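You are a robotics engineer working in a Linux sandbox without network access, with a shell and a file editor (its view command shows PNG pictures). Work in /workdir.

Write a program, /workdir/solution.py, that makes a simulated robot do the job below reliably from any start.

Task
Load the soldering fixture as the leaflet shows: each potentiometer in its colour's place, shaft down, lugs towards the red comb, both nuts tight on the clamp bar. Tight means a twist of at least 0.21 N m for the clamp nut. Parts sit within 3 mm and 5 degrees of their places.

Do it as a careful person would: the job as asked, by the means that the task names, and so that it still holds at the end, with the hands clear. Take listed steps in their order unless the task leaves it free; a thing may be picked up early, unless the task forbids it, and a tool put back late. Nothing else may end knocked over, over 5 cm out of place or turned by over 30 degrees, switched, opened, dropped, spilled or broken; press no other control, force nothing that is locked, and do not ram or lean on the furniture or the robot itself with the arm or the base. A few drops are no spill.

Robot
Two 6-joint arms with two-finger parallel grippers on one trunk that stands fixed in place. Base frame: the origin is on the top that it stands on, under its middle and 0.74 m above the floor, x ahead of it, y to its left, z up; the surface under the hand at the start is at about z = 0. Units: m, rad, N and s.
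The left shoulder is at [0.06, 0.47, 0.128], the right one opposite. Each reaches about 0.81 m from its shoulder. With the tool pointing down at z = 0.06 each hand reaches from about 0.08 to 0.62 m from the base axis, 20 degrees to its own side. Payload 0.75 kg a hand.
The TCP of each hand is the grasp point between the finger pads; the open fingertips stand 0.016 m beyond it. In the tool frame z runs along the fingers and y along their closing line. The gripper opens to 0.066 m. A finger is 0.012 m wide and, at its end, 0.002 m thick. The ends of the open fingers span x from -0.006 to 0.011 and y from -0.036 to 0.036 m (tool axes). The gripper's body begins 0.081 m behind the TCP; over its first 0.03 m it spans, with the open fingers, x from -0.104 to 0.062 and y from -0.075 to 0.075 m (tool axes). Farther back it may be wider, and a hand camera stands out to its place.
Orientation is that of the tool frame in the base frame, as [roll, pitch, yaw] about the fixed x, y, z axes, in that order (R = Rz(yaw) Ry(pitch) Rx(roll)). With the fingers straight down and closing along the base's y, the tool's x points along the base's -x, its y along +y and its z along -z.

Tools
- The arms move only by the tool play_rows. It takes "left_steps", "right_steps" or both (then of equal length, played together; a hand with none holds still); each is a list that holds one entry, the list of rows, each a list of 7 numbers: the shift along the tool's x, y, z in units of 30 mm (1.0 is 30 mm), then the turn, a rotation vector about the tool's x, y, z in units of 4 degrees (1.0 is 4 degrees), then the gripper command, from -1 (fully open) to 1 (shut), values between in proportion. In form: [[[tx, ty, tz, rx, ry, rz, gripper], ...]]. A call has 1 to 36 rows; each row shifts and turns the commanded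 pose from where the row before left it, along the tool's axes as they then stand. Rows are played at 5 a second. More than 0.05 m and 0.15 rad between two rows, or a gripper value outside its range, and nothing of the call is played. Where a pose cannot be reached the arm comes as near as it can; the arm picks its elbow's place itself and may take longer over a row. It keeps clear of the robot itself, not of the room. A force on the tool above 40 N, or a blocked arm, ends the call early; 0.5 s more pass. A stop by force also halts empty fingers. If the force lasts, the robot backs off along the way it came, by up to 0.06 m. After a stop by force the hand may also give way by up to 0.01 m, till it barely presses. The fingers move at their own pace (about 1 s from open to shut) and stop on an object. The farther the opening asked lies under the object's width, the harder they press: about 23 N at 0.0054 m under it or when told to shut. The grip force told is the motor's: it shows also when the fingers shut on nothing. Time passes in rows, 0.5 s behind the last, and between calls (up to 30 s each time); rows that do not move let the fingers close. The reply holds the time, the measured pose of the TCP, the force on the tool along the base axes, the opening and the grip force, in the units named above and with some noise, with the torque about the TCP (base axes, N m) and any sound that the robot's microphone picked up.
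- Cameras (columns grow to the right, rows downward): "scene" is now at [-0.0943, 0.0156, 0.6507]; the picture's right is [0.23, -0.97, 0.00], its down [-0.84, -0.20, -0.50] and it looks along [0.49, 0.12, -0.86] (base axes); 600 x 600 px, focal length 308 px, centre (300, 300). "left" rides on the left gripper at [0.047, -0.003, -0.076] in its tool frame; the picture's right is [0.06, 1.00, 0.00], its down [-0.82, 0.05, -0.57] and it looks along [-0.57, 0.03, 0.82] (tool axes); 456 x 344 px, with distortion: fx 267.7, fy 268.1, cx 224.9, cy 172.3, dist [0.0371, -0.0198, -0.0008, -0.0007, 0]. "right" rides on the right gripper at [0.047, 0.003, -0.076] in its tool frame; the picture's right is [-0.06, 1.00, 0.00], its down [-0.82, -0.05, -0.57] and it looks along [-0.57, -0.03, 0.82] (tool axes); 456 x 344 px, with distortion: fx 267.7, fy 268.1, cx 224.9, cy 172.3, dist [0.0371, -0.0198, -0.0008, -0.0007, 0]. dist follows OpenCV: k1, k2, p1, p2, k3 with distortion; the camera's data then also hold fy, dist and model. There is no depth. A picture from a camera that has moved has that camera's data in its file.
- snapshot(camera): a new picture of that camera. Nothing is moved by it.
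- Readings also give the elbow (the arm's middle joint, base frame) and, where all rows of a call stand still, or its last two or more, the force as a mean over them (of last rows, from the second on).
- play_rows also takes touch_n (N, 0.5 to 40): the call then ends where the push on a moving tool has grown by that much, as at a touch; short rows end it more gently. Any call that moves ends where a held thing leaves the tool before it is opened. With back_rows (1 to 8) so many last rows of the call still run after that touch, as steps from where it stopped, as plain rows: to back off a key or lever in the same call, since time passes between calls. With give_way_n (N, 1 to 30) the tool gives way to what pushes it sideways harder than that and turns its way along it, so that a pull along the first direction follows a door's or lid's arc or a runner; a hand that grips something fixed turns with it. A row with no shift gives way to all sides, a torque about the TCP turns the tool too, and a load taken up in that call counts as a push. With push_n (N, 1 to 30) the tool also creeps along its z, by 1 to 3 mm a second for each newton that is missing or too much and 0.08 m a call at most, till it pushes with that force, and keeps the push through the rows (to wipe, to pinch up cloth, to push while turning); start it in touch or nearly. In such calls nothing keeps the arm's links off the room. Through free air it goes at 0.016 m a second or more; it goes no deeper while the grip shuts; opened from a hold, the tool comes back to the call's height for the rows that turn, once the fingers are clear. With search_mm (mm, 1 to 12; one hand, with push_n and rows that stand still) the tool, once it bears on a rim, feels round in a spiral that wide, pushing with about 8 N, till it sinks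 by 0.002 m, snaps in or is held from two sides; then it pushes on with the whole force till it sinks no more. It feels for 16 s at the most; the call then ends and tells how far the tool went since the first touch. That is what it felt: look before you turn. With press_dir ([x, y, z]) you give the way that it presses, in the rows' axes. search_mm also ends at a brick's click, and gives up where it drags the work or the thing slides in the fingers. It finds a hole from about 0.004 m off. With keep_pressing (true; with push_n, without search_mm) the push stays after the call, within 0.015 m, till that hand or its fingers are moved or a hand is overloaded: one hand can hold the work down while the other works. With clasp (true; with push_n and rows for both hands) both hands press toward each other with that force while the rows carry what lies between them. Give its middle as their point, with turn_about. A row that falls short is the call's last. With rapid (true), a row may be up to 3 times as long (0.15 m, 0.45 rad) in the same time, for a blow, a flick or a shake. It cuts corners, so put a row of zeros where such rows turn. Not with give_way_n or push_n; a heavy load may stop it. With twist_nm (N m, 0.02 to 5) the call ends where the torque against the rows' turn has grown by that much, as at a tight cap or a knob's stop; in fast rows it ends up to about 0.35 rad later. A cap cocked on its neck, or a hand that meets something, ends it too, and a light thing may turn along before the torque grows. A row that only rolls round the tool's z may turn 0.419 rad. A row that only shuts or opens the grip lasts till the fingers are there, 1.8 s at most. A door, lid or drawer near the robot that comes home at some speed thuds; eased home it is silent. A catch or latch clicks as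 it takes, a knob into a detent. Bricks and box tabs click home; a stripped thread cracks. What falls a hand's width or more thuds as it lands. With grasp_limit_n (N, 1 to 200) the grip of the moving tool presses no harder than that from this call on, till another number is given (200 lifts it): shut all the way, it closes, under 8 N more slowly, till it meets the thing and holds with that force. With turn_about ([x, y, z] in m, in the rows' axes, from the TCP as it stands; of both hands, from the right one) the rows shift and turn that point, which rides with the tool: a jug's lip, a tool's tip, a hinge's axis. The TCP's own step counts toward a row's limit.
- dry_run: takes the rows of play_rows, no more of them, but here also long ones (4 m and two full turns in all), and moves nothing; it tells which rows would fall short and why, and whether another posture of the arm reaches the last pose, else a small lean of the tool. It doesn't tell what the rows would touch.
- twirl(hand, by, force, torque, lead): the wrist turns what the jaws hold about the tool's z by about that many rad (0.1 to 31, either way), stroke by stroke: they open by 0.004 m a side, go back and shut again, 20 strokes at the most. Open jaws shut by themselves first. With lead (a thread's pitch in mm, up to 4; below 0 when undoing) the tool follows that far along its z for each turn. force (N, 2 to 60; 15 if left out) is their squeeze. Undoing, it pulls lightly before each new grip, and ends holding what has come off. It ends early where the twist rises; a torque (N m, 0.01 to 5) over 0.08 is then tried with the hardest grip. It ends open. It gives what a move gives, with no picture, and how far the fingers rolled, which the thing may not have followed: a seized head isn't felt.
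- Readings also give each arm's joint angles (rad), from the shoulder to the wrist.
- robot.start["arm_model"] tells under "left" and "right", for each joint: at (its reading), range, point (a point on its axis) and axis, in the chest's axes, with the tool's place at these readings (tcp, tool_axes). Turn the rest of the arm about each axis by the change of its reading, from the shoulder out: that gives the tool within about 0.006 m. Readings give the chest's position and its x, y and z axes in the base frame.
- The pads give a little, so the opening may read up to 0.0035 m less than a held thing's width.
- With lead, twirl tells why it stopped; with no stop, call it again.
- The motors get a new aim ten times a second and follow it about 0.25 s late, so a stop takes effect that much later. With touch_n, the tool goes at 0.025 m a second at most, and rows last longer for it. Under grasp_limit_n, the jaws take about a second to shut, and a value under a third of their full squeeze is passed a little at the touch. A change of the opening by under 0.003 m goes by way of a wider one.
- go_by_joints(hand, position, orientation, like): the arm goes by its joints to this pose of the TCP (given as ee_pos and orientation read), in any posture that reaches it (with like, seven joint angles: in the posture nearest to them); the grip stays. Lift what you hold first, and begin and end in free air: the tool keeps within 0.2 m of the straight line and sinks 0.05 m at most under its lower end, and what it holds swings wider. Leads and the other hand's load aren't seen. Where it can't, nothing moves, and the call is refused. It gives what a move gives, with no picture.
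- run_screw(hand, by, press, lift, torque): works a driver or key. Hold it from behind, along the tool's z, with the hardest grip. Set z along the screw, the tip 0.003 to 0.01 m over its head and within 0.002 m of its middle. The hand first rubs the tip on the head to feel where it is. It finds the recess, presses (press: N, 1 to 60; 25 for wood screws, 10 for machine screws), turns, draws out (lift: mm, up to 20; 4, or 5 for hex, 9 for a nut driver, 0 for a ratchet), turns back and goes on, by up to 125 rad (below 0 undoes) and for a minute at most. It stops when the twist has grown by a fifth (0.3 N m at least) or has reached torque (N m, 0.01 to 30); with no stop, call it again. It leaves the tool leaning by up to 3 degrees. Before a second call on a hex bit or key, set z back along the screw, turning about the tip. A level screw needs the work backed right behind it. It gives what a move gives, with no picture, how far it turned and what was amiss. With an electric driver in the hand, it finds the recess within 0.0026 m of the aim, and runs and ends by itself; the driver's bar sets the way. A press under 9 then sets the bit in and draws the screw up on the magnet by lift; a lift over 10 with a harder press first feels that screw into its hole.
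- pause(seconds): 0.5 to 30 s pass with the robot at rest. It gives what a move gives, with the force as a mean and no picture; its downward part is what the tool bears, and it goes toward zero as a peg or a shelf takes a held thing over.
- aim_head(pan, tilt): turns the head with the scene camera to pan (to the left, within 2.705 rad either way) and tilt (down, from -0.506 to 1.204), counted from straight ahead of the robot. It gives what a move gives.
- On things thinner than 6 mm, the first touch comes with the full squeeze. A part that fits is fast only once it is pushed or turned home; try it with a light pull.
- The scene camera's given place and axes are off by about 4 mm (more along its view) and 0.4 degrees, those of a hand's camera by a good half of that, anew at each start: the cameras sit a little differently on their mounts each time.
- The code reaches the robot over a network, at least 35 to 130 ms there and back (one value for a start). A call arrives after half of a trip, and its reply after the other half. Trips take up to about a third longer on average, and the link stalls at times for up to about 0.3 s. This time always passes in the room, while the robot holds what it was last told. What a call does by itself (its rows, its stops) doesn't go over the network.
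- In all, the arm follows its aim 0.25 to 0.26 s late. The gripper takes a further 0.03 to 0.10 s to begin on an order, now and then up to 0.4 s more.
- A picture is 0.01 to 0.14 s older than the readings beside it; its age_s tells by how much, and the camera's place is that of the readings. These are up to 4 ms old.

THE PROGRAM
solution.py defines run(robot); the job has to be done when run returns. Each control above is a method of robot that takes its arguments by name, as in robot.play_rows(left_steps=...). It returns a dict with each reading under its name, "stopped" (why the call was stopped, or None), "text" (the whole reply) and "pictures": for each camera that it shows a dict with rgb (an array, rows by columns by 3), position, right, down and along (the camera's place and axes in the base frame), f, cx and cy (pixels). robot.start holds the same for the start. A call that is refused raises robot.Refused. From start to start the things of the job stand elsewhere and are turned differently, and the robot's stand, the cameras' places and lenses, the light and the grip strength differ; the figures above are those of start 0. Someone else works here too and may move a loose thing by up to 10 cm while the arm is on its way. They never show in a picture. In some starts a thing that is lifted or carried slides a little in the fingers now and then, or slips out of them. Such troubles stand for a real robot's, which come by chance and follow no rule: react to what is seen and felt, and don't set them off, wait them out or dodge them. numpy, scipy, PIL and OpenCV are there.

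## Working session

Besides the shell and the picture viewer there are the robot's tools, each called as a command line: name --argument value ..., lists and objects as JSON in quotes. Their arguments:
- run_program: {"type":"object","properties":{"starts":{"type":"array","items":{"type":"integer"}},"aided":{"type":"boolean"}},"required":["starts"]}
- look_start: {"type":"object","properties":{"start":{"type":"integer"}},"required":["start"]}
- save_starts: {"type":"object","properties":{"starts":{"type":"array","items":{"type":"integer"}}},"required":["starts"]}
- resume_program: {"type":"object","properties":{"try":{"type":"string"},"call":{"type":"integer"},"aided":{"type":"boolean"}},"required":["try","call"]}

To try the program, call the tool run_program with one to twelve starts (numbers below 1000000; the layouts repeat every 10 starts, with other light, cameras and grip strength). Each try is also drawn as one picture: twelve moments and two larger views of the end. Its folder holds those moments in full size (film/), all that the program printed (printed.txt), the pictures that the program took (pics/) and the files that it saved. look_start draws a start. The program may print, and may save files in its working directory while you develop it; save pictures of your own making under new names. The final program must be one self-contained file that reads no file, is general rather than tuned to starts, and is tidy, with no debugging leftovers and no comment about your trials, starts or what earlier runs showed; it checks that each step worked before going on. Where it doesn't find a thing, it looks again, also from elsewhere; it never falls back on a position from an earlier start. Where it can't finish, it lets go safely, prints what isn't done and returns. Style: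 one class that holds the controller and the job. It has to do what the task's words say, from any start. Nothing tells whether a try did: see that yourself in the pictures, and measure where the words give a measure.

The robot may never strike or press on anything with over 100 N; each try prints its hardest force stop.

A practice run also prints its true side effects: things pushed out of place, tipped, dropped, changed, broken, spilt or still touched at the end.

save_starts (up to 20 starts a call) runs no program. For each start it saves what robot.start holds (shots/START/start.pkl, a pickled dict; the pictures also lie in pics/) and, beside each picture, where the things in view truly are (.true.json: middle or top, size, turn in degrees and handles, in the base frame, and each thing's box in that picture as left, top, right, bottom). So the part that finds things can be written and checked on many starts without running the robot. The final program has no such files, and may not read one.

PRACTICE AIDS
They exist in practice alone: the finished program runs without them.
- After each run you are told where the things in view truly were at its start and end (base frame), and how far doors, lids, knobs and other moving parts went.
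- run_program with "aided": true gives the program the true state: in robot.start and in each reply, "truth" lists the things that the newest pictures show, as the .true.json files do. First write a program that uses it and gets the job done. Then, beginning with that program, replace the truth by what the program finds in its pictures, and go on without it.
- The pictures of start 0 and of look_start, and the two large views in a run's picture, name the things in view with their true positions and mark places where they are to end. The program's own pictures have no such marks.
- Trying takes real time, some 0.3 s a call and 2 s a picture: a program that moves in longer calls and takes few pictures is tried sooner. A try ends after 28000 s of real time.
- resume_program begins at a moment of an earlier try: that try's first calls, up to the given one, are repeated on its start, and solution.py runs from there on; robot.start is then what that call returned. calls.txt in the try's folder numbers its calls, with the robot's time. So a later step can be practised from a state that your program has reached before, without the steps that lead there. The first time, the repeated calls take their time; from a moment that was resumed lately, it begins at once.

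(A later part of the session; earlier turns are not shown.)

```bash
cd /workdir; cat src/30_motion.py src/35_plan.py src/40_look.py
```

```text
    # ------------------------------------------------------------------ moving

    def note(self, reply):
        """Takes in a reply's readings; the fine TCP position sharpens the coarsely rounded angles."""
        for hand, arm in self.arms.items():
            q = arm.signs * np.array(reply[hand + "_joint angles"])[arm.joints]
            read, tcp, twists = self.read_pose(reply, hand), self.links(hand, q)[-1], self.joint_twists(hand, q)
            rows = np.vstack([12 * (twists[:3] + np.cross(twists[3:].T, tcp[:3, 3]).T), twists[3:], np.eye(6)])
            misses = np.r_[12 * (read - tcp)[:3, 3], turn_of(read @ inverse(tcp)), np.zeros(6)]
            arm.q = q + np.linalg.lstsq(rows, misses, rcond=None)[0]
            arm.opening, arm.push = reply[hand + "_opening"], reply[hand + "_wrist_force"][2]
            arm.twist = reply[hand + "_wrist_torque"][2]
        return reply

    def play(self, hand, aims):
        """Commands these joint angles, one set a row; a row that would be too long is split."""
        arm = self.arms[hand]
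        rows, ends = [], []
        for aim in aims:
            start = ends[-1] if ends else arm.aim
            step = inverse(self.links(hand, start)[-1]) @ self.links(hand, aim)[-1]
            parts = int(max(np.linalg.norm(step[:3, 3]) / 0.046, np.linalg.norm(turn_of(step)) / 0.14)) + 1
            if np.array_equal(aim[:5], start[:5]):
                parts = int(abs(aim[5] - start[5]) / 0.4) + 1
            for part in range(1, parts + 1):
                before = ends[-1] if ends else arm.aim
                ends.append(start + (aim - start) * part / parts)
                step = inverse(self.links(hand, before)[-1]) @ self.links(hand, ends[-1])[-1]
                rows.append(np.r_[step[:3, 3] / 0.03, turn_of(step) / (4 * DEG), arm.grip].round(9).tolist())
        for first in range(0, len(rows), 36):
            reply = self.note(self.robot.play_rows(**{hand + "_steps": [rows[first:first + 36]]}))
            arm.aim = ends[first:first + 36][-1]
            if reply["stopped"] or "out of reach" in reply["text"]:
                self.guess_aim(hand)
                raise RuntimeError(f"the {hand} arm stopped: {reply['stopped'] or 'out of reach'}")

    def guess_aim(self, hand):
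        """Notes that the arm's aim is known only roughly, as after a stop."""
        arm = self.arms[hand]
        arm.aim = arm.q - (self.lag(hand, arm.q, True) + self.lag(hand, arm.q, False)) / 2
        arm.aim_known = False

    def regain_aim(self, hand):
        """Gives the arm an aim that is known exactly, about where it is; for free air."""
        arm = self.arms[hand]
        self.guess_aim(hand)
        pose = self.links(hand, arm.aim)[-1]
        readings = np.zeros(7)
        readings[arm.joints] = arm.signs * arm.aim
        self.note(self.robot.go_by_joints(hand=hand, position=pose[:3, 3].tolist(), like=readings.tolist(),
                                          orientation=Rotation.from_matrix(pose[:3, :3]).as_euler("xyz").tolist()))
        arm.aim_known = True

    def lag(self, hand, q, rising):
        """How far each joint comes to rest off its aim, by the way that it came; the shoulder's grows with its load."""
        _, shoulder, elbow, _, wrist, tcp = self.links(hand, np.r_[0, q[1:]])
        lever = np.dot((0.3, 0.45, 0.25), [link[0, 3] - shoulder[0, 3] for link in (elbow, wrist, tcp)])
        sag = np.eye(6)[1] * max(lever, 0.08)
        weight = np.array([0, 0.008, 0.014, 0, 0, 0]) * (self.load_of(hand) == "nest")
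        return self.arms[hand].learnt + weight + np.where(rising, self.RISING_LAG + 0.015 * sag, self.FALLING_LAG + 0.108 * sag)

    def slack(self, hand):
        """How far each joint's aim has to go before the joint turns back."""
        return self.lag(hand, self.arms[hand].q, False) - self.lag(hand, self.arms[hand].q, True)

    def glide(self, hand, path, touching=False):
        """Drives the joints along a path of one set of angles a row, and learns their lag unless they may touch."""
        arm = self.arms[hand]
        q, aim, rising, slack = arm.q, arm.aim, arm.rising, self.slack(hand)
        aims, moved = [], np.zeros(6, bool)
        for goal in path:
            moving = np.abs(goal - q) > np.where((goal > q) == rising, 1e-4, 0.05 * slack)
            turning = moving & ((goal > q) != rising)
            rising = rising ^ turning
            if turning.any():
                aim = np.where(turning, q - self.lag(hand, q, rising), aim)
                aims.append(aim)
            q = np.where(moving, goal, q)
            aim = np.where(moving, q - self.lag(hand, q, rising), aim)
            aims.append(aim)
            moved |= moving
        arm.rising = rising
        self.play(hand, aims)
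        if not touching and arm.push < self.TOUCH:
            surprise = moved * (arm.q - arm.aim - self.lag(hand, arm.q, rising))
            arm.learnt = arm.learnt + 0.5 * np.clip(surprise, -0.02, 0.02)

    def line(self, hand, pose, pace=0.012, touching=False):
        """Moves the tool straight to a pose nearby."""
        start = self.tool(hand)
        step, turn = (pose - start)[:3, 3], turn_of(inverse(start) @ pose)
        rows = max(np.linalg.norm(step), 0.15 * np.linalg.norm(turn)) / pace
        path = [self.joints_for(hand, shift(*share * step) @ start @ frame(turn=share * turn)) for share in ramp(rows)]
        if any(q is None for q in path):
            raise RuntimeError(f"the {hand} hand cannot reach along a line")
        self.glide(hand, path, touching)

    def lift(self, hand, height):
        """Raises the arm's aim straight up, wherever it lies, as far as the arm reaches."""
        start = self.links(hand, self.arms[hand].aim)[-1]
        aims = [self.solve(hand, shift(z=share * height) @ start) for share in ramp(height / 0.01)]
        self.play(hand, [aim for aim in aims if aim is not None])

    def roll(self, hand, angle):
        """Rolls the wrist briskly to this angle of its joint."""
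        arm = self.arms[hand]
        arm.rising = np.r_[arm.rising[:5], angle > arm.aim[5]]
        self.play(hand, [np.r_[arm.aim[:5], angle]])

    def grip(self, hand, opening):
        """Opens the fingers so far, or shuts them for an opening of zero."""
        arm = self.arms[hand]
        arm.grip = 1 - 2 * opening / FULL_OPENING
        self.play(hand, [arm.aim])

    def rates(self, hand, key):
        """How each joint moves a frame that rides on the tool, in that frame's axes."""
        to_key = inverse(self.tool(hand) @ key) @ self.footing(hand)
        return adjoint(to_key) @ self.joint_twists(hand, self.arms[hand].q + self.value(hand)[:6])

    def correction(self, hand, key, goal, tolerance):
        """Joint steps that bring a frame on the tool to a goal. A joint stays if moving it would blur more than
        it mends, as after a turn back."""
        arm, slack, scale = self.arms[hand], self.slack(hand), in_units(tolerance)
        rows = self.rates(hand, key) / scale[:, None]
        wanted = twist_of(inverse(self.tool(hand) @ key) @ goal) / scale
        options = []
        for used in map(np.array, product((False, True), repeat=6)):
            step = np.zeros(6)
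            step[used] = np.linalg.lstsq(rows[:, used], wanted, rcond=None)[0]
            blur = used * np.where((step > 0) == arm.rising, 8e-4, 1.2e-3 + 0.06 * slack)
            options.append((np.sum((wanted - rows @ step) ** 2) + np.sum((rows * blur) ** 2) + used.any(), step))
        return min(options, key=lambda option: option[0])[1]

    def settle(self, hand, key, goal, tolerance):
        """Nudges the joints till a frame on the tool is about at a goal."""
        for _ in range(4):
            step = self.correction(hand, key, goal, tolerance)
            if not step.any() or self.arms[hand].push > 2 * self.TOUCH:
                break
            self.glide(hand, [self.arms[hand].q + step])

    # ------------------------------------------------------------------ keeping clear

    def reach(self, hand, pose):
        """Joint angles for this tool pose, or None if there are none that work well."""
        q = self.joints_for(hand, pose)
        return q if q is not None and np.all((self.POSTURES[:, 0] < q) & (q < self.POSTURES[:, 1])) else None

    def radius(self, hand, pose):
        return np.linalg.norm((pose[:3, 3] - self.arms[hand].shoulder)[:2])

    def load_of(self, hand):
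        return next((name for name, thing in self.things.items() if thing.hand == hand), None)

    def room(self, hand, skip=()):
        """What this arm must not meet: the walls alone, and everything."""
        bench = self.pose("plate") if "plate" in self.things else shift(z=-2)
        walls = [(bench, self.WALLS_BULK)]
        return merged(walls), merged(walls + [(bench, self.CLUTTER_BULK)] + self.bodies([hand, self.load_of(hand), *skip]))

    def gaps(self, hand, q, room, opening, load=None):
        """How clear the arm's links and the hand with its load are of the room, and how high the hand is."""
        upper_arm, forearm, gripper = self.arm_bodies(hand, q, opening)
        carried = [gripper] + ([(gripper[0] @ self.local_pose(load), self.shapes[self.things[load].kind])] if load else [])
        return np.array([min(distance(*upper_arm, room[0]), distance(*forearm, room[1])),
                         min(distance(*body, room[1]) for body in carried),
                         min(apply(pose, body.cloud)[:, 2].min() for pose, body in carried)])

    def rows_between(self, hand, start, goal):
        """How many rows a move by the joints takes."""
        step = inverse(self.links(hand, start)[-1]) @ self.links(hand, goal)[-1]
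        return max(np.linalg.norm(step[:3, 3]) / 0.04, np.linalg.norm(turn_of(step)) / 0.125, np.abs(goal - start).max() / 0.135)

    def waypoints(self, hand, start, goal):
        """Places to pass through: above both ends, farther in and out, and in the open between them."""
        found = []
        for q, out, up in product((start, goal), (0, 0.05, 0.12, -0.06, -0.14), (0.025, 0.07, 0.15)):
            found.append(self.reach(hand, shift(out * np.cos(q[0]), out * np.sin(q[0]), up) @ self.tool(hand, q)))
        for share, radius, height in product((0, 0.5, 1), (0.3, 0.42), (0.15, 0.27)):
            base = start[0] + share * (goal[0] - start[0])
            place = (*self.arms[hand].shoulder[:2] + radius * np.array([np.cos(base), np.sin(base)]), height)
            if (q := self.reach(hand, tool_down(place, base))) is not None:
                found += [np.r_[q[:5], roll] for roll in {0: [start[5]], 1: [goal[5]]}.get(share, [start[5], goal[5]])]
        farthest = max(LIFTING_REACH, self.radius(hand, self.tool(hand, goal)) + MM) if self.load_of(hand) == "nest" else np.inf
        return [q for q in found if q is not None and self.radius(hand, self.tool(hand, q)) < farthest]

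    def route(self, hand, goal, opening, margin):
        """The quickest chain of joint moves to a goal that keeps a margin (less near its ends), or None."""
        start, room, load = self.arms[hand].q, self.room(hand), self.load_of(hand)
        ends = [(self.tool(hand, q)[:3, 3], self.gaps(hand, q, room, opening, load)) for q in (start, goal)]

        def clear(q):
            place = self.tool(hand, q)[:3, 3]
            need = np.min([gaps - MM + 12 * margin * np.linalg.norm(place - end) * np.array([0.3, 1, 3]) for end, gaps in ends]
                          + [(margin, margin, 0.036 + margin)], axis=0)
            return np.all(self.gaps(hand, q, room, opening, load) >= need)

        def passable(a, b):
            count = int(self.rows_between(hand, a, b) * 2.5) + 3
            shares = sorted((np.arange(count) + 0.5) / count, key=lambda share: share * count * 0.618 % 1)
            return all(clear(a + (b - a) * share) for share in [0.03, 0.97, *shares])

        if passable(start, goal):
            return [start, goal]
        nodes = [start, goal, *filter(clear, self.waypoints(hand, start, goal))]
        costs = np.array([[self.rows_between(hand, a, b) + 3 for b in nodes] for a in nodes])
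        costs[0, 1], passed = np.inf, set()
        while (before := dijkstra(costs, indices=0, return_predecessors=True)[1])[1] >= 0:
            chain = [1]
            while chain[0]:
                chain.insert(0, before[chain[0]])
            for edge in set(zip(chain, chain[1:])) - passed:
                if not passable(nodes[edge[0]], nodes[edge[1]]):
                    costs[edge] = costs[edge[::-1]] = np.inf
                    break
                passed.add(edge)
            else:
                return [nodes[index] for index in chain]
        return None

    def travel(self, hand, pose, opening=None):
        """Brings the tool to a pose by a clear way; an empty hand may change its opening meanwhile."""
        arm = self.arms[hand]
        if not arm.aim_known:
            self.regain_aim(hand)
        goal = self.joints_for(hand, pose)
        widest = max(arm.opening, opening or 0)
        chains = (self.route(hand, goal, widest, margin) for margin in (0.018, 0.009, 0.004) if goal is not None)
        if not (chain := next(filter(None, chains), None)):
            raise RuntimeError(f"the {hand} arm has no clear way")
        if opening:
            arm.grip = 1 - 2 * opening / FULL_OPENING
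        care = 1.6 if self.load_of(hand) == "nest" else 1
        self.glide(hand, [a + (b - a) * share for a, b in zip(chain, chain[1:])
                          for share in ramp(max(care * self.rows_between(hand, a, b), 1.1))])
        if opening and abs(arm.opening - opening) > 1.5 * MM:
            self.grip(hand, opening)

    def park(self, hand):
        """Takes an arm to its side, out of the other's way and the head's view."""
        pose = tool_down((0.33, 0.42 * SIDE[hand], 0.28), 0)
        if np.abs(twist_of(inverse(self.tool(hand)) @ pose) / in_units([40, 40, 40, 20, 20, 20])).max() > 1:
            self.travel(hand, pose)

    def park_both(self):
        for hand in ("right", "left"):
            self.park(hand)

    # ------------------------------------------------------------------ looking

    def view(self, camera):
        return self.make_view(camera, self.robot.snapshot(camera=camera)["pictures"][camera])

    def look(self, views, name=None):
        """Fits everything known to these pictures, with a wider search for one thing."""
        names = [each for each, thing in self.things.items()
                 if thing.kind != "leaflet" and (thing.examined or thing.kind not in COLOURS)]
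        large = [each for each in self.named("plate", "rack", *BARS) if each != name and not self.things[each].hand]
        return self.fit(views, names, large, [name] if name else [])

    def face(self, hand, point, span, headings=range(0, 360, 30), leans=(0, 15, -15, 30, -30, 45), skip=()):
        """Brings a hand's camera to see a point from a distance, in the open part of its picture."""
        sight = self.mount(hand)[:3, 3] + span * np.array([-np.sin(17 * DEG), 0, np.cos(17 * DEG)])
        options, room = [], self.room(hand)
        for heading, lean, farther in product(headings, leans, (0, 0.035, 0.08)):
            pose = tool_down(point, heading * DEG, lean * DEG) @ shift(*-sight * (1 + farther / span))
            if (q := self.reach(hand, pose)) is not None:
                cost = self.rows_between(hand, self.arms[hand].q, q) + abs(lean - leans[0]) / 2 + farther / 0.003
                options.append((cost, q, pose))
        for _, q, pose in sorted(options, key=lambda option: option[0]):
            if np.all(self.gaps(hand, q, room, FULL_OPENING) > (0.012, 0.02, 0.05)) and not self.hidden(
                    (pose @ self.mount(hand))[:3, 3], np.array([point]), [hand, *skip])[0]:
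                return self.travel(hand, pose, FULL_OPENING)
        raise RuntimeError(f"the {hand} camera has no clear view")

    def calibrate(self, hand):
        """Looks at the bench in several postures, so that the arm's errors become known."""
        plate = self.pose("plate")
        if hand == "left":
            plans = [((-170, -25), 0.3, 0, 0), ((-160, -25), 0.22, -90, 15), ((-160, -25), 0.19, 60, -15), ((150, -25), 0.2, -60, 20)]
        else:
            plans = [((230, -50), 0.3, 60, 0), ((170, -30), 0.22, 90, 20), ((270, -60), 0.2, 0, -10), ((250, -90), 0.2, 160, 0)]
        self.park(self.other(hand))
        good = 0
        for place, span, heading, lean in plans:
            self.face(hand, apply(plate, np.array([*place, 30]) * MM), span, [heading + turn for turn in (0, 30, -30, 60, -60)],
                      [lean + more for more in (0, 15, -15, 30)], self.named(*COLOURS, "nut"))
            view = self.view(hand)
            large = self.named("plate", "rack", *BARS)
            good += max(self.fit([view], large + self.named("nut"), large).values(), default=0) > 0.7
        if good < 2:
            raise RuntimeError(f"the {hand} camera's pictures do not fit the bench")

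    def survey(self):
        """Looks over the bench from the head: notes the parts that are new or have moved, forgets those gone."""
        view = self.view("scene")
        match = self.look([view])
        for kind in BARS:
            if kind not in self.things or not self.things[kind].seated:
                self.find_block(view, kind)
        for name in self.named("nut"):
            if not self.things[name].seated and match.get(name, 0) < 0.7:
                self.forget(name)
        step = self.open_step()
        if step and step.kind == "nut" and not step.part:
            self.start_nut(self.new_name("nut"), step)
            if self.fit([view], [step.part]).get(step.part, 0) < 0.7:
                self.drop_nut(step)
        self.spot_pots(view)
        self.spot_nuts(view)

    def seek(self, kind):
        """Looks for a missing part from the head, then with the hands' cameras all over the bench."""
        self.park_both()
        self.survey()
        for x, y in ((0, -40), (-170, 60), (-300, 0), (-170, -150), (0, -200), (40, 110), (200, -180), (220, 60), (350, -100)):
            if self.loose(kind):
                return
            hand = "left" if x < 100 else "right"
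            self.park(self.other(hand))
            try:
                self.face(hand, apply(self.pose("plate"), (x * MM, y * MM, 0.02)), 0.27, skip=list(self.things))
            except RuntimeError as trouble:
                print("trouble:", trouble)
                continue
            view = self.view(hand)
            self.look([view])
            if kind in BARS:
                self.find_block(view, kind)
            self.spot_pots(view)
            self.spot_nuts(view)
        if not self.loose(kind):
            raise RuntimeError(f"no loose {kind} part is in sight")

    def examine(self, name):
        """Finds how a potentiometer stands, from close by, and does the same for its neighbours."""
        centre = apply(self.pose(name), (0, 0, 0.026))
        hand = "left" if np.linalg.norm((centre - self.arms["left"].shoulder)[:2]) < 0.62 else "right"
        self.park(self.other(hand))
        self.things[name].examined = False
        self.face(hand, centre, 0.145, skip=self.named(*COLOURS))
        view = self.view(hand)
        self.look([view])
        self.spot_pots(view)
        for each in self.named(*COLOURS):
            pixel, size = self.pot_pixel(view, each)
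            if not self.things[each].examined and (each == name or size > 21 and self.shows(view, each, pixel, 2 * size)):
                self.identify([view], each)
        if name not in self.things or not self.things[name].examined:
            if name in self.things:
                self.forget(name)
            raise RuntimeError("a potentiometer was not where it had been seen")
```

```bash
cd /workdir; cat src/50_handle.py
```

```text
    # ------------------------------------------------------------------ choosing how to move a part

    @staticmethod
    def other(hand):
        return "right" if hand == "left" else "left"

    def wide(self, name):
        """The opening with which the fingers pass a part's sides."""
        return (WIDTH[self.things[name].kind] + 11) * MM

    def holds(self, hand, name, pose, among, room, rise=0.028, farthest=LIFTING_REACH):
        """The cost of each grasp with which a hand can come down on a part at this pose."""
        found = {}
        if name == "nest" and self.radius(hand, pose) > farthest:
            return found
        for index in among:
            grasp = grasps(self.things[name].kind)[index]
            tool = pose @ grasp.pose
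            if lean_of(tool) > 56 * DEG or abs(tool[2, 1]) > 0.6:
                continue
            q, above = self.reach(hand, tool), self.reach(hand, shift(z=rise) @ tool)
            if q is None or above is None:
                continue
            gaps = self.gaps(hand, q, room, self.wide(name))
            if np.all(gaps > (0.005, 0.001, 0.002)):
                gaps = np.minimum(gaps, self.gaps(hand, above, room, self.wide(name)))
                tight = np.maximum(1 - gaps / (0.018, 0.005, 0.003), 0) @ (4, 5, 2)
                stretched = max(0.9 - above[2], 0) * 5
                if np.all(gaps > (0.005, 0.001, 0.002)):
                    found[index] = (lean_of(tool) / 0.4) ** 2 + tight + stretched + 0.1 * abs(q[5]) + grasp.cost
        return found

    def spots(self, name, hand, skip=()):
        """Free poses on the table that this hand and the left one reach, the better ones first."""
        kind, cell, corner = self.things[name].kind, 4 * MM, np.array([-0.3, -0.6])
        free = np.ones((320, 300), np.uint8)
        fixed = [(self.pose("plate"), each) for each in (self.WALLS_BULK, self.CLUTTER_BULK)]
        for pose, body in self.bodies([*SIDE, name, *skip]) + fixed:
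            for low, high in body.boxes[body.boxes[:, 0, 2] < 0.05]:
                cv2.fillConvexPoly(free, cv2.convexHull(np.int32((apply(pose, box(*zip(low, high)))[:, :2] - corner) / cell)), 0)
        room = cv2.distanceTransform(free, cv2.DIST_L2, 5) * cell
        places = np.array([(x, y, 0) for x, y in product(np.arange(0.05, 0.55, 0.012), np.arange(-0.25, 0.5, 0.012))])
        places = places[self.on_bench(places, 40)]
        radii = np.array([np.linalg.norm((places - self.arms[each].shoulder)[:, :2], axis=1) for each in ("left", hand)])
        strain = np.maximum(np.abs(radii - 0.42) - 0.11, 0).sum(axis=0) / 0.03
        if kind not in BARS and hand == "left":
            strain += np.maximum(0.2 - places[:, 1], 0) / 0.06
        if kind == "nest":
            spare = np.minimum(LIFTING_REACH - radii[0], LOWERING_REACH - radii[1])
            strain = np.where(spare > 0, np.maximum(0.05 - spare, 0) / 0.015, np.inf)
        options = []
        for rest, yaw in product(rests(kind), np.arange(0, 360, 10 if kind in BARS else 45) * DEG):
            outline = apply(spin(z=yaw) @ rest, self.shapes[kind].cloud[::5])
            column, row = np.int32((places[:, None] + outline)[..., :2] / cell - corner / cell).T
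            gap = room[row, column].min(axis=0)
            cost = np.where(gap > 0.012, strain + np.maximum((0.03 if kind in BARS else 0.06) - gap, 0) / 0.01, np.inf)
            cost += self.random.random(len(cost))
            options += [(cost[k], shift(*places[k]) @ spin(z=yaw) @ rest) for k in np.argsort(cost)[:3] if cost[k] < np.inf]
        return [pose for _, pose in sorted(options, key=lambda option: option[0])]

    def plan(self, name, step, skip=()):
        """The next move of a part, or None: hand, grasp, and its seat or a spot on the table from which it gets on."""
        kind = self.things[name].kind
        ways = grasps(kind)
        rooms = {hand: self.room(hand, [name, *SIDE, *skip]) for hand in SIDE}
        takes = {hand: self.holds(hand, name, self.pose(name), range(len(ways)), rooms[hand]) for hand in SIDE}
        steep = [k for k, way in enumerate(ways) if lean_of(way.pose) < step.lean * DEG + 0.01]
        seats = [(2 * cost + self.awkwardness(step, seat @ ways[k].pose), k, seat) for seat in step.seats
                 for k, cost in self.holds("left", name, self.pose(step.base) @ seat, steep, rooms["left"], step.rise + 0.012).items()]
        direct = [(cost + takes["left"][k], k, seat) for cost, k, seat in seats if k in takes["left"]]
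        if direct:
            _, k, seat = min(direct, key=lambda option: option[0])
            return SimpleNamespace(hand="left", grasp=ways[k], seat=seat, spot=None)
        stages = [{k: cost for cost, k, _ in sorted(seats, key=lambda option: -option[0])}]
        if kind in COLOURS:
            stages += [{k: 0 for k, way in enumerate(ways) if lean_of(way.pose) < limit * DEG} for limit in (51, 141)]
        return next(filter(None, (self.stopover(name, takes, wanted, rooms, skip) for wanted in stages if seats)), None)

    def blocker(self, name, step):
        """A loose part that leaves no way for this one."""
        ends = np.array([self.pose(name), self.pose(step.base) @ step.seats[0]])[:, :3, 3]
        skip = sorted(set(self.loose(*WIDTH)) - {name}, key=lambda each: np.linalg.norm(ends - self.pose(each)[:3, 3], axis=1).min())
        for count in range(1, len(skip) + 1):
            if self.plan(name, step, skip[:count]):
                return skip[count - 1]
        raise RuntimeError(f"no hand can bring {step.label} to its place")

    def stopover(self, name, takes, wanted, rooms, skip=()):
        """The best move of a part to a spot on the table, or None."""
        options = [option for hand in SIDE if takes[hand]
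                   for option in islice(self.stopovers(name, hand, takes[hand], wanted, rooms, skip), 10)]
        if not options:
            return None
        _, hand, k, spot = min(options, key=lambda option: option[0])
        return SimpleNamespace(hand=hand, grasp=grasps(self.things[name].kind)[k], seat=None, spot=spot)

    def stopovers(self, name, hand, takes, wanted, rooms, skip):
        """Spots where a hand can leave a part so that the left one gets a wanted grasp: cost, hand, grasp, spot."""
        ways = grasps(self.things[name].kind)
        for rank, spot in enumerate(self.spots(name, hand, skip)):
            onward = [k for k in wanted if lean_of(spot @ ways[k].pose) < 56 * DEG]
            if onward and (puts := self.holds(hand, name, spot, takes, rooms[hand], farthest=LOWERING_REACH)):
                if again := self.holds("left", name, spot, onward, rooms["left"]):
                    k = min(puts, key=lambda k: puts[k] + takes[k])
                    yield puts[k] + takes[k] + min(again[j] + wanted[j] for j in again) + 0.03 * rank, hand, k, spot

    @staticmethod
    def awkwardness(step, tool):
        """The camera best looks to the left: the other hand watches a bar's right end, and a nut gets a whole stroke."""
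        return 4 * (1 - tool[0, 0]) if step.kind == "nut" else 2.0 * (step.kind in BARS and tool[0, 0] < 0)

    # ------------------------------------------------------------------ taking and leaving a part

    def confirm(self, hand, name):
        """Checks from just above that a part still lies where it was, and refines that."""
        kind = self.things[name].kind
        self.loosen(name, in_units([0.4, 0.4, 0.2, 0.2, 0.2, 0.3]))
        views = [self.view(camera) for camera in ([hand, "scene"] if kind in BARS else [hand])]
        if self.look(views, name).get(name, 0) < 0.62:
            self.things[name].examined = False
            raise RuntimeError(f"the {kind} part has been moved")

    def shut_on(self, hand, kind):
        self.grip(hand, 0)
        if not -4.5 < self.arms[hand].opening / MM - WIDTH[kind] < 1.5:
            raise RuntimeError(f"the fingers did not shut on the {kind} part")

    def pick(self, hand, name, grasp):
        """Takes a part and lifts it a little."""
        kind, hover = self.things[name].kind, shift(z=0.028)
        self.park(self.other(hand))
        self.travel(hand, hover @ self.pose(name) @ grasp.pose, self.wide(name))
        self.confirm(hand, name)
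        key, pose = inverse(grasp.pose) @ grasp.pinch, self.pose(name)
        if np.linalg.norm((pose @ grasp.pinch - self.tool(hand) @ key)[:2, 3]) > 2.5 * MM:
            self.line(hand, shift(z=0.024) @ pose @ grasp.pose)
        self.line(hand, shift(z=1 * MM) @ pose @ grasp.pose)
        if (self.tool(hand) @ key - pose @ grasp.pinch)[2, 3] > 5 * MM:
            raise RuntimeError(f"the fingers met something above the {kind} part")
        self.settle(hand, key, pose @ grasp.pinch, [0.5, 0.35, 0.5, 0.7, 0.7, 0.7])
        self.shut_on(hand, kind)
        pinch = inverse(self.tool(hand)) @ pose @ grasp.pinch
        squared = frame(pinch[:3, 3] * (1, 0, 1), (0, turn_of(pinch)[1], 0))
        self.put(name, kind, squared @ inverse(grasp.pinch), [0] * 6, hand)
        self.things[name].pinch = grasp.pinch
        self.loosen(name, in_units([0.7, 0.25, 0.5, 0.3, 0.8, 0.3]), grasp.pinch)
        self.line(hand, hover @ self.tool(hand))

    def carrying(self, name, pose):
        """The tool pose at which a held part has this pose."""
        return pose @ inverse(self.local_pose(name))

    def check_load(self, name, cameras):
        """Measures a held part, which may have slid in the fingers, and the things about it."""
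        thing, views = self.things[name], [self.view(camera) for camera in cameras]
        self.loosen(name, in_units([2 if thing.kind in BARS else 0.25, 0.05, 0.25, 0.05, 0.5, 0.05]), thing.pinch)
        match = self.look(views, name).get(name, 0)
        if match < 0.72:
            self.loosen(name, in_units([5, 0.3, 4, 0.5, 6, 0.5]), thing.pinch)
            match = self.fit(views, [name], [name]).get(name, 0)
        if match < self.MATCH:
            raise RuntimeError(f"the {thing.kind} part has shifted in the fingers")

    def release(self, name, pose, spread):
        """Lets go of a part that rests at this pose and lifts the hand off it."""
        hand, kind = self.things[name].hand, self.things[name].kind
        self.grip(hand, self.wide(name))
        self.put(name, kind, pose, spread)
        self.things[name].examined = True
        self.line(hand, shift(z=0.028) @ self.tool(hand))

    def lower(self, name, pose):
        """Sets a held part down on what bears it at this pose. Returns how far above that it stays."""
        hand = self.things[name].hand
        for beyond in (1.2, 3, 5):
            self.line(hand, self.carrying(name, shift(z=-beyond * MM) @ pose), 0.005, touching=True)
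            height = (self.pose(name) - pose)[2, 3]
            if height < 0.6 * MM or self.arms[hand].push > self.TOUCH:
                break
        return height

    def put_down(self, name, spot):
        """Sets a held part on the table."""
        hand, kind = self.things[name].hand, self.things[name].kind
        self.travel(hand, self.carrying(name, shift(z=0.03) @ spot))
        self.check_load(name, [hand, "scene"] if kind in BARS else [hand])
        self.line(hand, self.carrying(name, shift(z=5 * MM) @ spot))
        self.settle(hand, self.local_pose(name), shift(z=4 * MM) @ spot, [3, 3, 2, 0.7, 0.7, 0.7])
        if self.lower(name, spot) > 4 * MM:
            raise RuntimeError(f"the {kind} part met something on its way down")
        self.release(name, shift(*(self.pose(name) - spot)[:2, 3]) @ spot, [1.5, 1.5, 0.2, 0.2, 0.2, 1])
        self.things[name].examined = False

    def move_aside(self, name):
        """Takes a loose part that is in the way to a free spot."""
        kind = self.things[name].kind
        if kind in COLOURS and not self.things[name].examined:
            self.examine(name)
        rooms = {hand: self.room(hand, [name, *SIDE]) for hand in SIDE}
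        among = range(len(grasps(kind)))
        takes = {hand: self.holds(hand, name, self.pose(name), among, rooms[hand]) for hand in SIDE}
        if not (move := self.stopover(name, takes, dict.fromkeys(among, 0), rooms)):
            raise RuntimeError(f"no hand can take the {kind} part out of the way")
        self.pick(move.hand, name, move.grasp)
        self.put_down(name, move.spot)

    def set_aside(self, name):
        """Gets rid of a held part whose pose in the fingers is in doubt: feels it down onto a free spot."""
        hand = self.things[name].hand
        self.lift(hand, max(0.078 - self.pose(name)[2, 3], 5 * MM))
        room, opening = self.room(hand), self.wide(name)
        tools = [self.carrying(name, spot) for spot in self.spots(name, hand)]
        for tool in sorted(tools, key=lambda tool: lean_of(tool) > 45 * DEG):
            joints = [self.reach(hand, shift(z=height) @ tool) for height in (0, 0.04)]
            if all(q is not None and np.all(self.gaps(hand, q, room, opening) > (0.01, 0.005, 0.001)) for q in joints):
                break
        else:
            raise RuntimeError("there is no free spot to set a part down")
        self.travel(hand, shift(z=0.04) @ tool)
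        for height in np.arange(0.02, -0.002, -0.004):
            if self.arms[hand].push < self.TOUCH:
                self.line(hand, shift(z=height) @ tool, 0.005, touching=True)
        self.grip(hand, opening)
        self.forget(name)

    # ------------------------------------------------------------------ fitting a part

    def insert(self, name, step, seat):
        """Brings a held part over its pins or hole and dips it till it goes in."""
        cameras, tolerance = ["left"], [0.3, 0.3, 1.2, 0.7, 0.7, 0.7]

        def at(height, aside=(0, 0)):
            return shift(*aside, step.rise + height * MM) @ self.pose(step.base) @ seat

        self.travel("left", self.carrying(name, at(14)))
        if step.kind in BARS:
            cameras, tolerance = ["left", "right", "scene"], [0.3, 0.3, 1.2, 0.6, 0.25, 0.12]
            end = apply(at(0), (STUD_X * MM * seat[0, 0], 0, 0))
            self.face("right", end, 0.17, range(30, 151, 15), (30, 20, 40, 50), [name, "plate", "nest", "comb"])
        self.check_load(name, cameras)
        for attempt in range(9):
            aside = (attempt > 2) * 0.8 * MM * np.array([np.cos(2.4 * attempt), np.sin(2.4 * attempt)])
            self.line("left", self.carrying(name, at(5, aside)), 0.005)
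            self.check_load(name, cameras)
            self.settle("left", self.local_pose(name), at(2.5, aside), tolerance)
            self.line("left", self.carrying(name, at(-4 if step.kind == "nut" else -5, aside)), 0.003, touching=True)
            miss = (self.pose(name) - at(0))[:3, 3] / MM
            if np.hypot(*miss[:2]) < 1.6 and self.catch_thread() if step.kind == "nut" else miss[2] < -2.6:
                return
            self.line("left", self.carrying(name, at(10)), 0.005, touching=True)
        raise RuntimeError(f"{step.label} did not go in")

    def sits(self, step):
        """Whether a step's part is where it belongs, as far as is known."""
        error = twist_of(inverse(self.pose(step.base) @ step.seat) @ self.pose(step.part))
        return np.all(np.abs(error) < in_units([2, 2, 2.2, 4, 4, 4.3]))

    def seat(self, name, step, seat):
        """Lowers a part that has gone in to its seat, lets go and checks how it sits."""
        if self.lower(name, self.pose(step.base) @ seat) > 6 * MM:
            raise RuntimeError(f"{step.label} does not go down to its seat")
        spread = [0.5, 0.5, 1, 1.5, 1.5, 2] if step.kind in COLOURS else [0.4, 0.4, 0.3, 0.5, 0.1, 0.2]
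        self.release(name, self.pose(step.base) @ seat, spread)
        step.part, step.seat = name, seat
        if self.look([self.view("left")], name).get(name, 0) < self.MATCH or not self.sits(step):
            step.part = None
            raise RuntimeError(f"{step.label} does not sit right")
        self.things[name].seated = True

    # ------------------------------------------------------------------ the nuts

    def catch_thread(self):
        """Gives a nut that is pressed on its stud a first stroke, and tries it with a light pull."""
        before = self.arms["left"].aim[5]
        self.roll("left", self.STROKE / 2)
        pressed = self.tool("left")
        self.line("left", shift(z=4.5 * MM) @ pressed, 0.003, touching=True)
        caught = (self.tool("left") - pressed)[2, 3] < 2 * MM
        if not caught:
            self.lift("left", 4 * MM)
            self.roll("left", before)
        return caught

    def note_nut(self, name, step, height):
        """Notes a nut as standing on its stud, this far above the clamp bar."""
        step.part, step.seat = name, step.seats[0]
        self.put(name, "nut", self.pose(step.base) @ step.seat @ shift(z=height), [0.4, 0.4, 1, 0.3, 0.3, 0.05])
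        self.things[name].seated = True

    def start_nut(self, name, step):
        """Notes a nut as having had its first stroke."""
        step.turned = self.STROKE
        self.note_nut(name, step, step.rise - 0.002)

    def drop_nut(self, step):
        """Notes that a nut is not on its stud after all."""
        self.forget(step.part)
        step.part = None
        for each in self.todo:
            each.done &= each is not step and each.kind != "twist"

    def nut_height(self, step):
        return (inverse(self.pose(step.base) @ step.seat) @ self.pose(step.part))[2, 3]

    def round_nut(self, step, above=0.0, heading=None):
        """The tool pose with the fingers round a nut on its stud, by default rolled as they are."""
        x, y = -self.tool("left")[:2, 0]
        centre = apply(self.pose(step.base) @ step.seat, (0, 0, self.nut_height(step) + 0.0198 + above))
        return tool_down(centre, np.arctan2(y, x) if heading is None else heading)

    def visit_nut(self, step):
        """Brings the open fingers down round a nut on its stud, if the camera sees it there."""
        self.park("right")
        self.travel("left", self.round_nut(step, 0.028, -90 * DEG), self.wide(step.part))
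        self.note_nut(step.part, step, self.nut_height(step))
        if self.look([self.view("left")], step.part).get(step.part, 0) < self.MATCH:
            self.drop_nut(step)
            raise RuntimeError(f"{step.label} is not on its stud")
        self.line("left", self.round_nut(step))
        self.settle("left", np.eye(4), self.round_nut(step), [0.5, 0.5, 1, 0.7, 0.7, 10])

    def grip_nut(self, step):
        """Rolls the open fingers back for a stroke and shuts them on the nut."""
        self.roll("left", -self.STROKE / 2)
        self.settle("left", np.eye(4), self.round_nut(step), [0.7, 0.7, 1.5, 1, 1, 10])
        self.shut_on("left", "nut")

    def run_down(self, step):
        """Spins a nut down, stroke by stroke, till it is a turn or two above the clamp bar."""
        while step.turned < 2 * np.pi * (step.rise - 0.0026) / PITCH:
            self.grip_nut(step)
            step.turned += self.STROKE
            self.roll("left", self.STROKE / 2)
            self.grip("left", self.wide(step.part))
            self.note_nut(step.part, step, self.nut_height(step) - PITCH * self.STROKE / (2 * np.pi))
        self.lift("left", 0.028)

    def feel_stroke(self):
        """Turns a gripped nut in small steps. True once the wrist feels it tight, or the fingers give way to it."""
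        arm = self.arms["left"]
        narrowest = arm.opening
        for angle in np.arange(arm.aim[5] + 0.22, self.STROKE / 2, 0.22):
            self.roll("left", angle)
            narrowest = min(narrowest, arm.opening)
            if arm.twist > (self.TORQUE if arm.opening > narrowest + 0.2 * MM else 1.45 * self.TORQUE):
                return True
            if narrowest < (WIDTH["nut"] - 3.6) * MM:
                break
        return False

    def tighten(self, step):
        """Turns a nut that has been run down till it is tight on the clamp bar."""
        self.visit_nut(step)
        self.note_nut(step.part, step, 0)
        for _ in range(7):
            self.grip_nut(step)
            tight = self.feel_stroke()
            self.grip("left", self.wide(step.part))
            if tight:
                return self.lift("left", 0.028)
        raise RuntimeError(f"{step.label} does not get tight")
```

```bash
cd /workdir; cat src/60_job.py; cat dev.py full.py cpl.py
```

```text
    # ------------------------------------------------------------------ the job

    @staticmethod
    def steps():
        """The leaflet's steps: the part, what it sits on and how, the height at which it enters, the tool's most lean."""
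        def step(label, kind, base, place, rise, yaws=(0,), lean=30):
            seats = [frame(np.multiply(place, MM), (0, 0, yaw * DEG)) for yaw in yaws]
            return SimpleNamespace(label=label, kind=kind, base=base, seats=seats, rise=rise * MM, lean=lean,
                                   part=None, seat=None, turned=0, done=False)
        clamp_seat, stud = NEST_TOP + POT_TOP - SHAFT, STUD_TOP - PLATE_TOP
        nut_seat = clamp_seat + CLAMP_TOP
        listed = [step("the nest bar", "nest", "plate", (0, 0, PLATE_TOP), stud),
                  step("the comb", "comb", "plate", (0, PIN_Y, PLATE_TOP), PIN_TOP - PLATE_TOP, (0, 180))]
        listed += [step(f"the {colour} potentiometer for place {k + 1}", colour, "nest", (x, 0, NEST_TOP - SHAFT), SHAFT, lean=40)
                   for colour in COLOURS for k, x in enumerate(PLACES_X) if PLACE_COLOURS[k] == colour]
        listed.append(step("the clamp bar", "clamp", "nest", (0, 0, clamp_seat), stud - clamp_seat, (0, 180)))
        left, right = (step(f"the {side} nut", "nut", "nest", (-s * STUD_X, 0, nut_seat), stud - nut_seat, range(0, 360, 90), 0)
                       for side, s in SIDE.items())
        return listed + [left, right] + [SimpleNamespace(label=f"tightening {nut.label}", kind="twist", nut=nut, done=False)
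                                         for nut in (right, left, right)]

    def open_step(self):
        return next((step for step in self.todo if not step.done), None)

    def find_fixture(self):
        """Finds the fixture and all about it, if need be with the arms out of the way and the head turned."""
        start = self.note(self.robot.start)
        for hand in SIDE:
            self.fit_fingers(self.make_view(hand, start["pictures"][hand]))
        view = self.make_view("scene", start["pictures"]["scene"])
        gazes = [(0.25, 0.85), (-0.15, 1.05), (0.65, 1.05), (0.25, 1.05)]
        while not self.find_block(view, "plate"):
            if not gazes:
                raise RuntimeError("the fixture's plate is not in sight")
            self.park_both()
            pan, tilt = gazes.pop()
            self.note(self.robot.aim_head(pan=pan, tilt=tilt))
            view = self.view("scene")
        self.put("plate", "plate", self.pose("plate"), [0] * 6)
        self.find_leaflet(view)
        self.find_block(view, "rack")
        self.park_both()
        self.survey()

    def loose(self, *kinds):
        return [name for name in self.named(*kinds) if not self.things[name].seated]

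    def choose(self, kind):
        """The loose part of a kind to take next: one that lies on the fixture, else one little tried and near."""
        if not self.loose(kind):
            self.seek(kind)
        name = min(self.loose(kind), key=lambda name: (not self.on_fixture(name), self.tries[name],
                                                       np.linalg.norm((self.pose(name) - self.tool("left"))[:2, 3])))
        self.tries[name] += 1
        return name

    def fetch(self, step):
        """Takes up a part for a step, by way of the table if it must be turned over or handed across."""
        name = self.choose(step.kind)
        for _ in range(8):
            if step.kind in COLOURS and not self.things[name].examined:
                self.examine(name)
            if move := self.plan(name, step):
                self.pick(move.hand, name, move.grasp)
                if move.spot is None:
                    return name, move.seat
                self.put_down(name, move.spot)
            elif self.things[other := self.blocker(name, step)].kind in COLOURS and not self.things[other].examined:
                self.examine(other)
            elif self.things[other].kind == step.kind and not self.tries[other]:
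                name = other
            else:
                self.move_aside(other)
        raise RuntimeError(f"{step.label} does not come to hand")

    def load(self, step):
        """Does one step, or what is left of it."""
        if step.part:
            self.visit_nut(step)
        else:
            name, seat = self.fetch(step)
            self.insert(name, step, seat)
            if step.kind == "nut":
                self.start_nut(name, step)
                self.grip("left", self.wide(name))
            else:
                self.seat(name, step, seat)
        if step.kind == "nut":
            self.run_down(step)
        step.done = True

    def inspect(self, *kinds):
        """Looks along the fixture from close by; returns the steps of these kinds whose parts do not sit right."""
        steps = [step for step in self.todo if step.kind in kinds]
        for step in steps:
            spread = [0.3, 0.3, 0.6, 1, 1, 1] if step.kind in COLOURS else [0.2, 0.2, 0.5, 0.2, 0.15, 0.05]
            self.loosen(step.part, in_units(spread))
        self.park("right")
        best = Counter()
        for x in (-95, 0, 95):
            self.face("left", apply(self.pose("plate"), (x * MM, 0, 0.04)), 0.16, (0, -30, 30, -60), skip=list(self.things))
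            best |= self.look([self.view("left")])
        return [step for step in steps if best[step.part] < self.MATCH or not self.sits(step)]

    def on_fixture(self, name):
        x, y, _ = apply(inverse(self.pose("plate")) @ self.pose(name), self.shapes[self.things[name].kind].cloud).T / MM
        return np.any((np.abs(x) < 158) & (-76 < y) & (y < 22))

    def clear_fixture(self, step):
        """Takes loose parts that have come to lie on the fixture, and that this step has no use for, to the table."""
        for name in self.loose(*set(WIDTH) - {step.kind}):
            if name in self.things and self.on_fixture(name):
                self.move_aside(name)

    def free_hand(self, hand):
        """After a trouble: opens an empty hand, sets down what a hand still holds, and lifts it clear."""
        arm, name = self.arms[hand], self.load_of(hand)
        if name and arm.opening < 5 * MM:
            self.forget(name)
        elif name:
            self.set_aside(name)
        if arm.grip > 0.99:
            self.grip(hand, max(arm.opening + 0.008, 0.025))
        if (low := 0.11 - self.tool(hand)[2, 3]) > 0:
            self.lift(hand, low)

    def recover(self):
        """Frees both hands and looks over the bench anew."""
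        self.note(self.robot.pause(seconds=1))
        for hand in SIDE:
            self.free_hand(hand)
        self.park_both()
        self.survey()

    def advance(self):
        """Does the next thing that is open."""
        step = self.open_step()
        if self.uncalibrated:
            self.calibrate(self.uncalibrated[0])
            self.uncalibrated.pop(0)
        elif step.kind == "twist":
            self.tighten(step.nut)
            step.done = True
        elif step.kind == "clamp" and (wrong := self.inspect("comb", *COLOURS)):
            for step in wrong:
                self.things[step.part].seated = self.things[step.part].examined = step.done = False
                step.part = None
            raise RuntimeError(f"{step.label} does not sit right")
        else:
            self.clear_fixture(step)
            self.load(step)

    def work(self):
        """The whole job. A trouble is met by freeing the hands, looking again and going on from what is found."""
        troubles, upset = Counter(), False
        self.find_fixture()
        while self.open_step() and max(troubles.values(), default=0) < 8:
            try:
                if upset:
                    self.recover()
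                upset = False
                self.advance()
            except (RuntimeError, self.robot.Refused) as trouble:
                print("trouble:", trouble)
                troubles[sum(step.done for step in self.todo)] += 1
                upset = True
        if not self.open_step():
            for step in self.inspect("comb", "clamp", "nut"):
                step.done = False

    def finish(self):
        """Leaves the hands empty and clear, and tells what is not done."""
        for action, hand in product((self.free_hand, self.park), ("right", "left")):
            try:
                action(hand)
            except (RuntimeError, self.robot.Refused) as trouble:
                print("trouble:", trouble)
        undone = dict.fromkeys(step.label for step in self.todo if not step.done)
        print("Not done: " + ", ".join(undone) if undone else "The fixture is loaded and both nuts are tight.")


def run(robot):
    loader = FixtureLoader(robot)
    try:
        loader.work()
    except (RuntimeError, robot.Refused) as trouble:
        print("trouble:", trouble)
    loader.finish()

# ---------------------------------------------------------------- development only
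import pickle, time, os, traceback, functools
np.set_printoptions(precision=2, suppress=True, linewidth=200)
class Recorder:
    def __init__(self, robot, start=None, calls=0):
        self._r = robot; self.log = []; self.start = start or robot.start; self.Refused = robot.Refused; self.calls = calls; self.t = 0; self.last = robot.start
    def __getattr__(self, name):
        f = getattr(self._r, name)
        def call(**k):
            self.calls += 1
            try: r = f(**k)
            except self.Refused as e:
                self.log.append((name, k, {'refused': str(e)})); print('REFUSED', name, e); raise
            self.t = r.get('t', self.t)
            if 't' in r: self.last = r
            if r.get('stopped') or name == 'twirl' or 'sound' in r.get('text', '') or 'heard' in r.get('text', ''):
                print('   !!', name, [l for l in r['text'].splitlines() if not l.startswith(('left_', 'right_', 'chest', 'head', 'left joints', 'right joints'))])
            self.log.append((name, k, r)); return r
        return call
    def save(self):
        pickle.dump((self.start, self.log), open('log.pkl', 'wb'))
def overlay(L, view, sc=2):
    im = cv2.resize((255*(view.rgb.clip(0,255)/255)**0.7).astype(np.uint8)[...,::-1], None, fx=sc, fy=sc, interpolation=cv2.INTER_CUBIC)
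    for e in L.edges:
        if e.view is view:
            for i, p in enumerate(e.pixel):
                ok = e.trust[i] > 0.2 and abs(e.miss[i]) < e.rough[i]
                cv2.circle(im, tuple(np.int32(((p+.5)*sc-.5)*16).tolist()), 12, (0,255,0) if ok else (0,0,255), -1, cv2.LINE_AA, 4)
    return im
def mm(T): 
    t = twist_of(T); return ' '.join(f'{v:.2f}' for v in np.r_[t[:3]*1e3, t[3:]/DEG])
class Dev(FixtureLoader):
    fits = 0
    def say(self, *a): print(f'[{self.robot.calls} {self.robot.t:.0f}s]', *a, flush=True)
    def view(self, camera):
        v = super().view(camera); v.call = self.robot.calls; return v
    def fit(self, views, names, *s):
        before = {h: self.tool(h) for h in SIDE}; loc = {n: self.local_pose(n) for n in names if self.things[n].hand}
        m = super().fit(views, names, *s); self.fits += 1
        cams = [v.camera for v in views]
        self.say('  fit', self.fits, cams, {k: round(float(x), 2) for k, x in m.items()},
                 *[f'd{h[0]} {mm(inverse(before[h]) @ self.tool(h))}' for h in SIDE if h in cams],
                 *[f'| in hand {mm(inverse(p) @ self.local_pose(n))}' for n, p in loc.items() if 'finger' not in n])
        for v in views: cv2.imwrite(f'f{self.fits:03d}_{v.camera}.jpg', overlay(self, v), [cv2.IMWRITE_JPEG_QUALITY, 88])
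        return m
    def glide(self, hand, path, touching=False):
        super().glide(hand, path, touching)
        self.say('  glide', hand[0], len(path), 'touch' if touching else '', 'dq', (self.arms[hand].q - path[-1])*1e3, 'miss mm', ((self.tool(hand) - self.tool(hand, path[-1]))[:3, 3])*1e3, 'F', self.robot.last[hand + '_wrist_force'])
    def settle(self, hand, key, goal, tolerance):
        super().settle(hand, key, goal, tolerance); self.say(' settled', mm(inverse(goal) @ self.tool(hand) @ key))
    def line(self, hand, pose, pace=0.012, touching=False):
        super().line(hand, pose, pace, touching); n = self.load_of(hand)
        if touching and n: self.say(' touched', n, mm(inverse(pose @ self.local_pose(n)) @ self.pose(n)), 'z', round(self.pose(n)[2, 3]*1e3, 1), 'push', self.arms[hand].push)
    def release(self, name, pose, spread):
        self.say('release', name, mm(inverse(pose) @ self.pose(name))); super().release(name, pose, spread)
    def grip(self, hand, opening):
        super().grip(hand, opening); self.say('  grip', hand, opening, self.arms[hand].opening, self.robot.last[hand + '_grip_force'])
    def plan(self, name, step, skip=()):
        t = time.time(); m = super().plan(name, step, skip)
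        if m is None or skip: self.say('plan', name, skip, bool(m), round(time.time() - t, 1)); return m
        self.say('plan', name, mm(self.pose(name)), m.hand, 'grasp', mm(m.grasp.pose), 'seat' if m.spot is None else 'spot ' + mm(m.spot), round(time.time() - t, 1)); return m
    def route(self, hand, goal, opening, margin):
        t = time.time(); r = super().route(hand, goal, opening, margin)
        self.say('  route', hand, margin, r and len(r), self.tool(hand, goal)[:3, 3]*1e3, goal, round(time.time() - t, 1)); return r
    def checkpoint(self, tag):
        d = {k: v for k, v in self.__dict__.items() if k not in ('robot', 'shapes', 'surface', 'edges')}
        pickle.dump((self.robot.start, self.robot.calls, d), open(f'cp_{self.robot.calls}.pkl', 'wb')); self.say('CHECKPOINT', tag, self.robot.calls)
    def advance(self):
        self.checkpoint('advance %d' % sum(s.done for s in self.todo)); self.robot.save(); super().advance()
    def recover(self):
        self.checkpoint('recover'); self.robot.save(); super().recover()
    def find_fixture(self):
        if 'plate' not in self.things: super().find_fixture()
    def blocker(self, name, step):
        r = super().blocker(name, step); self.say('BLOCKER', name, r); return r
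    def catch_thread(self):
        r = super().catch_thread(); self.say('CATCH', r); return r
    def feel_stroke(self):
        n = len(self.robot.log); r = super().feel_stroke()
        self.say('STROKE', r, ' '.join('%.2f/%.1f' % (x['left_wrist_torque'][2], x['left_opening']*1e3) for _, _, x in self.robot.log[n:])); return r
    def sits(self, step):
        r = super().sits(step); self.say('SITS', step.part, r, mm(inverse(self.pose(step.base) @ step.seat) @ self.pose(step.part))); return r
    def survey(self):
        super().survey(); self.say('SURVEY', {n: (self.pose(n)[:3, 3]*1e3).round().tolist() for n, t in self.things.items() if not t.seated})
    def identify(self, views, name):
        r = super().identify(views, name); self.say('identify', name, r, mm(self.pose(name))); return r
def revive(robot, path):
    start, calls, d = pickle.load(open(path, 'rb')); R = Recorder(robot, start, calls); L = Dev(R); L.__dict__.update(d); return L
def run(robot):
    L = revive(robot, RESUME) if RESUME else Dev(Recorder(robot))
    try: experiment(L)
    except Exception: print(traceback.format_exc())
    L.robot.save()
RESUME=None
def experiment(L):
    print('wall',time.strftime('%X'))
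    try: L.work()
    except (RuntimeError, L.robot.Refused) as e: print('trouble:',e)
    L.finish();print('wall',time.strftime('%X'))
import pickle,sys,glob,numpy as np
from types import SimpleNamespace
src=''.join(open(f).read() for f in sorted(glob.glob('/workdir/src/[0-9]*.py')))
open('/workdir/built.py','w').write(src)
exec(compile(src,'/workdir/built.py','exec'))
np.set_printoptions(precision=2,suppress=True,linewidth=200)
def mm(T):
    t=twist_of(T);return ' '.join(f'{v:.1f}' for v in np.r_[t[:3]*1e3,t[3:]/DEG])
def load(run,cp):
    start,calls,d=pickle.load(open(glob.glob(f'/workdir/runs/{run}*/cp_{cp}.pkl')[0],'rb'))
    L=FixtureLoader(SimpleNamespace(start=start));L.__dict__.update(d);return L
```

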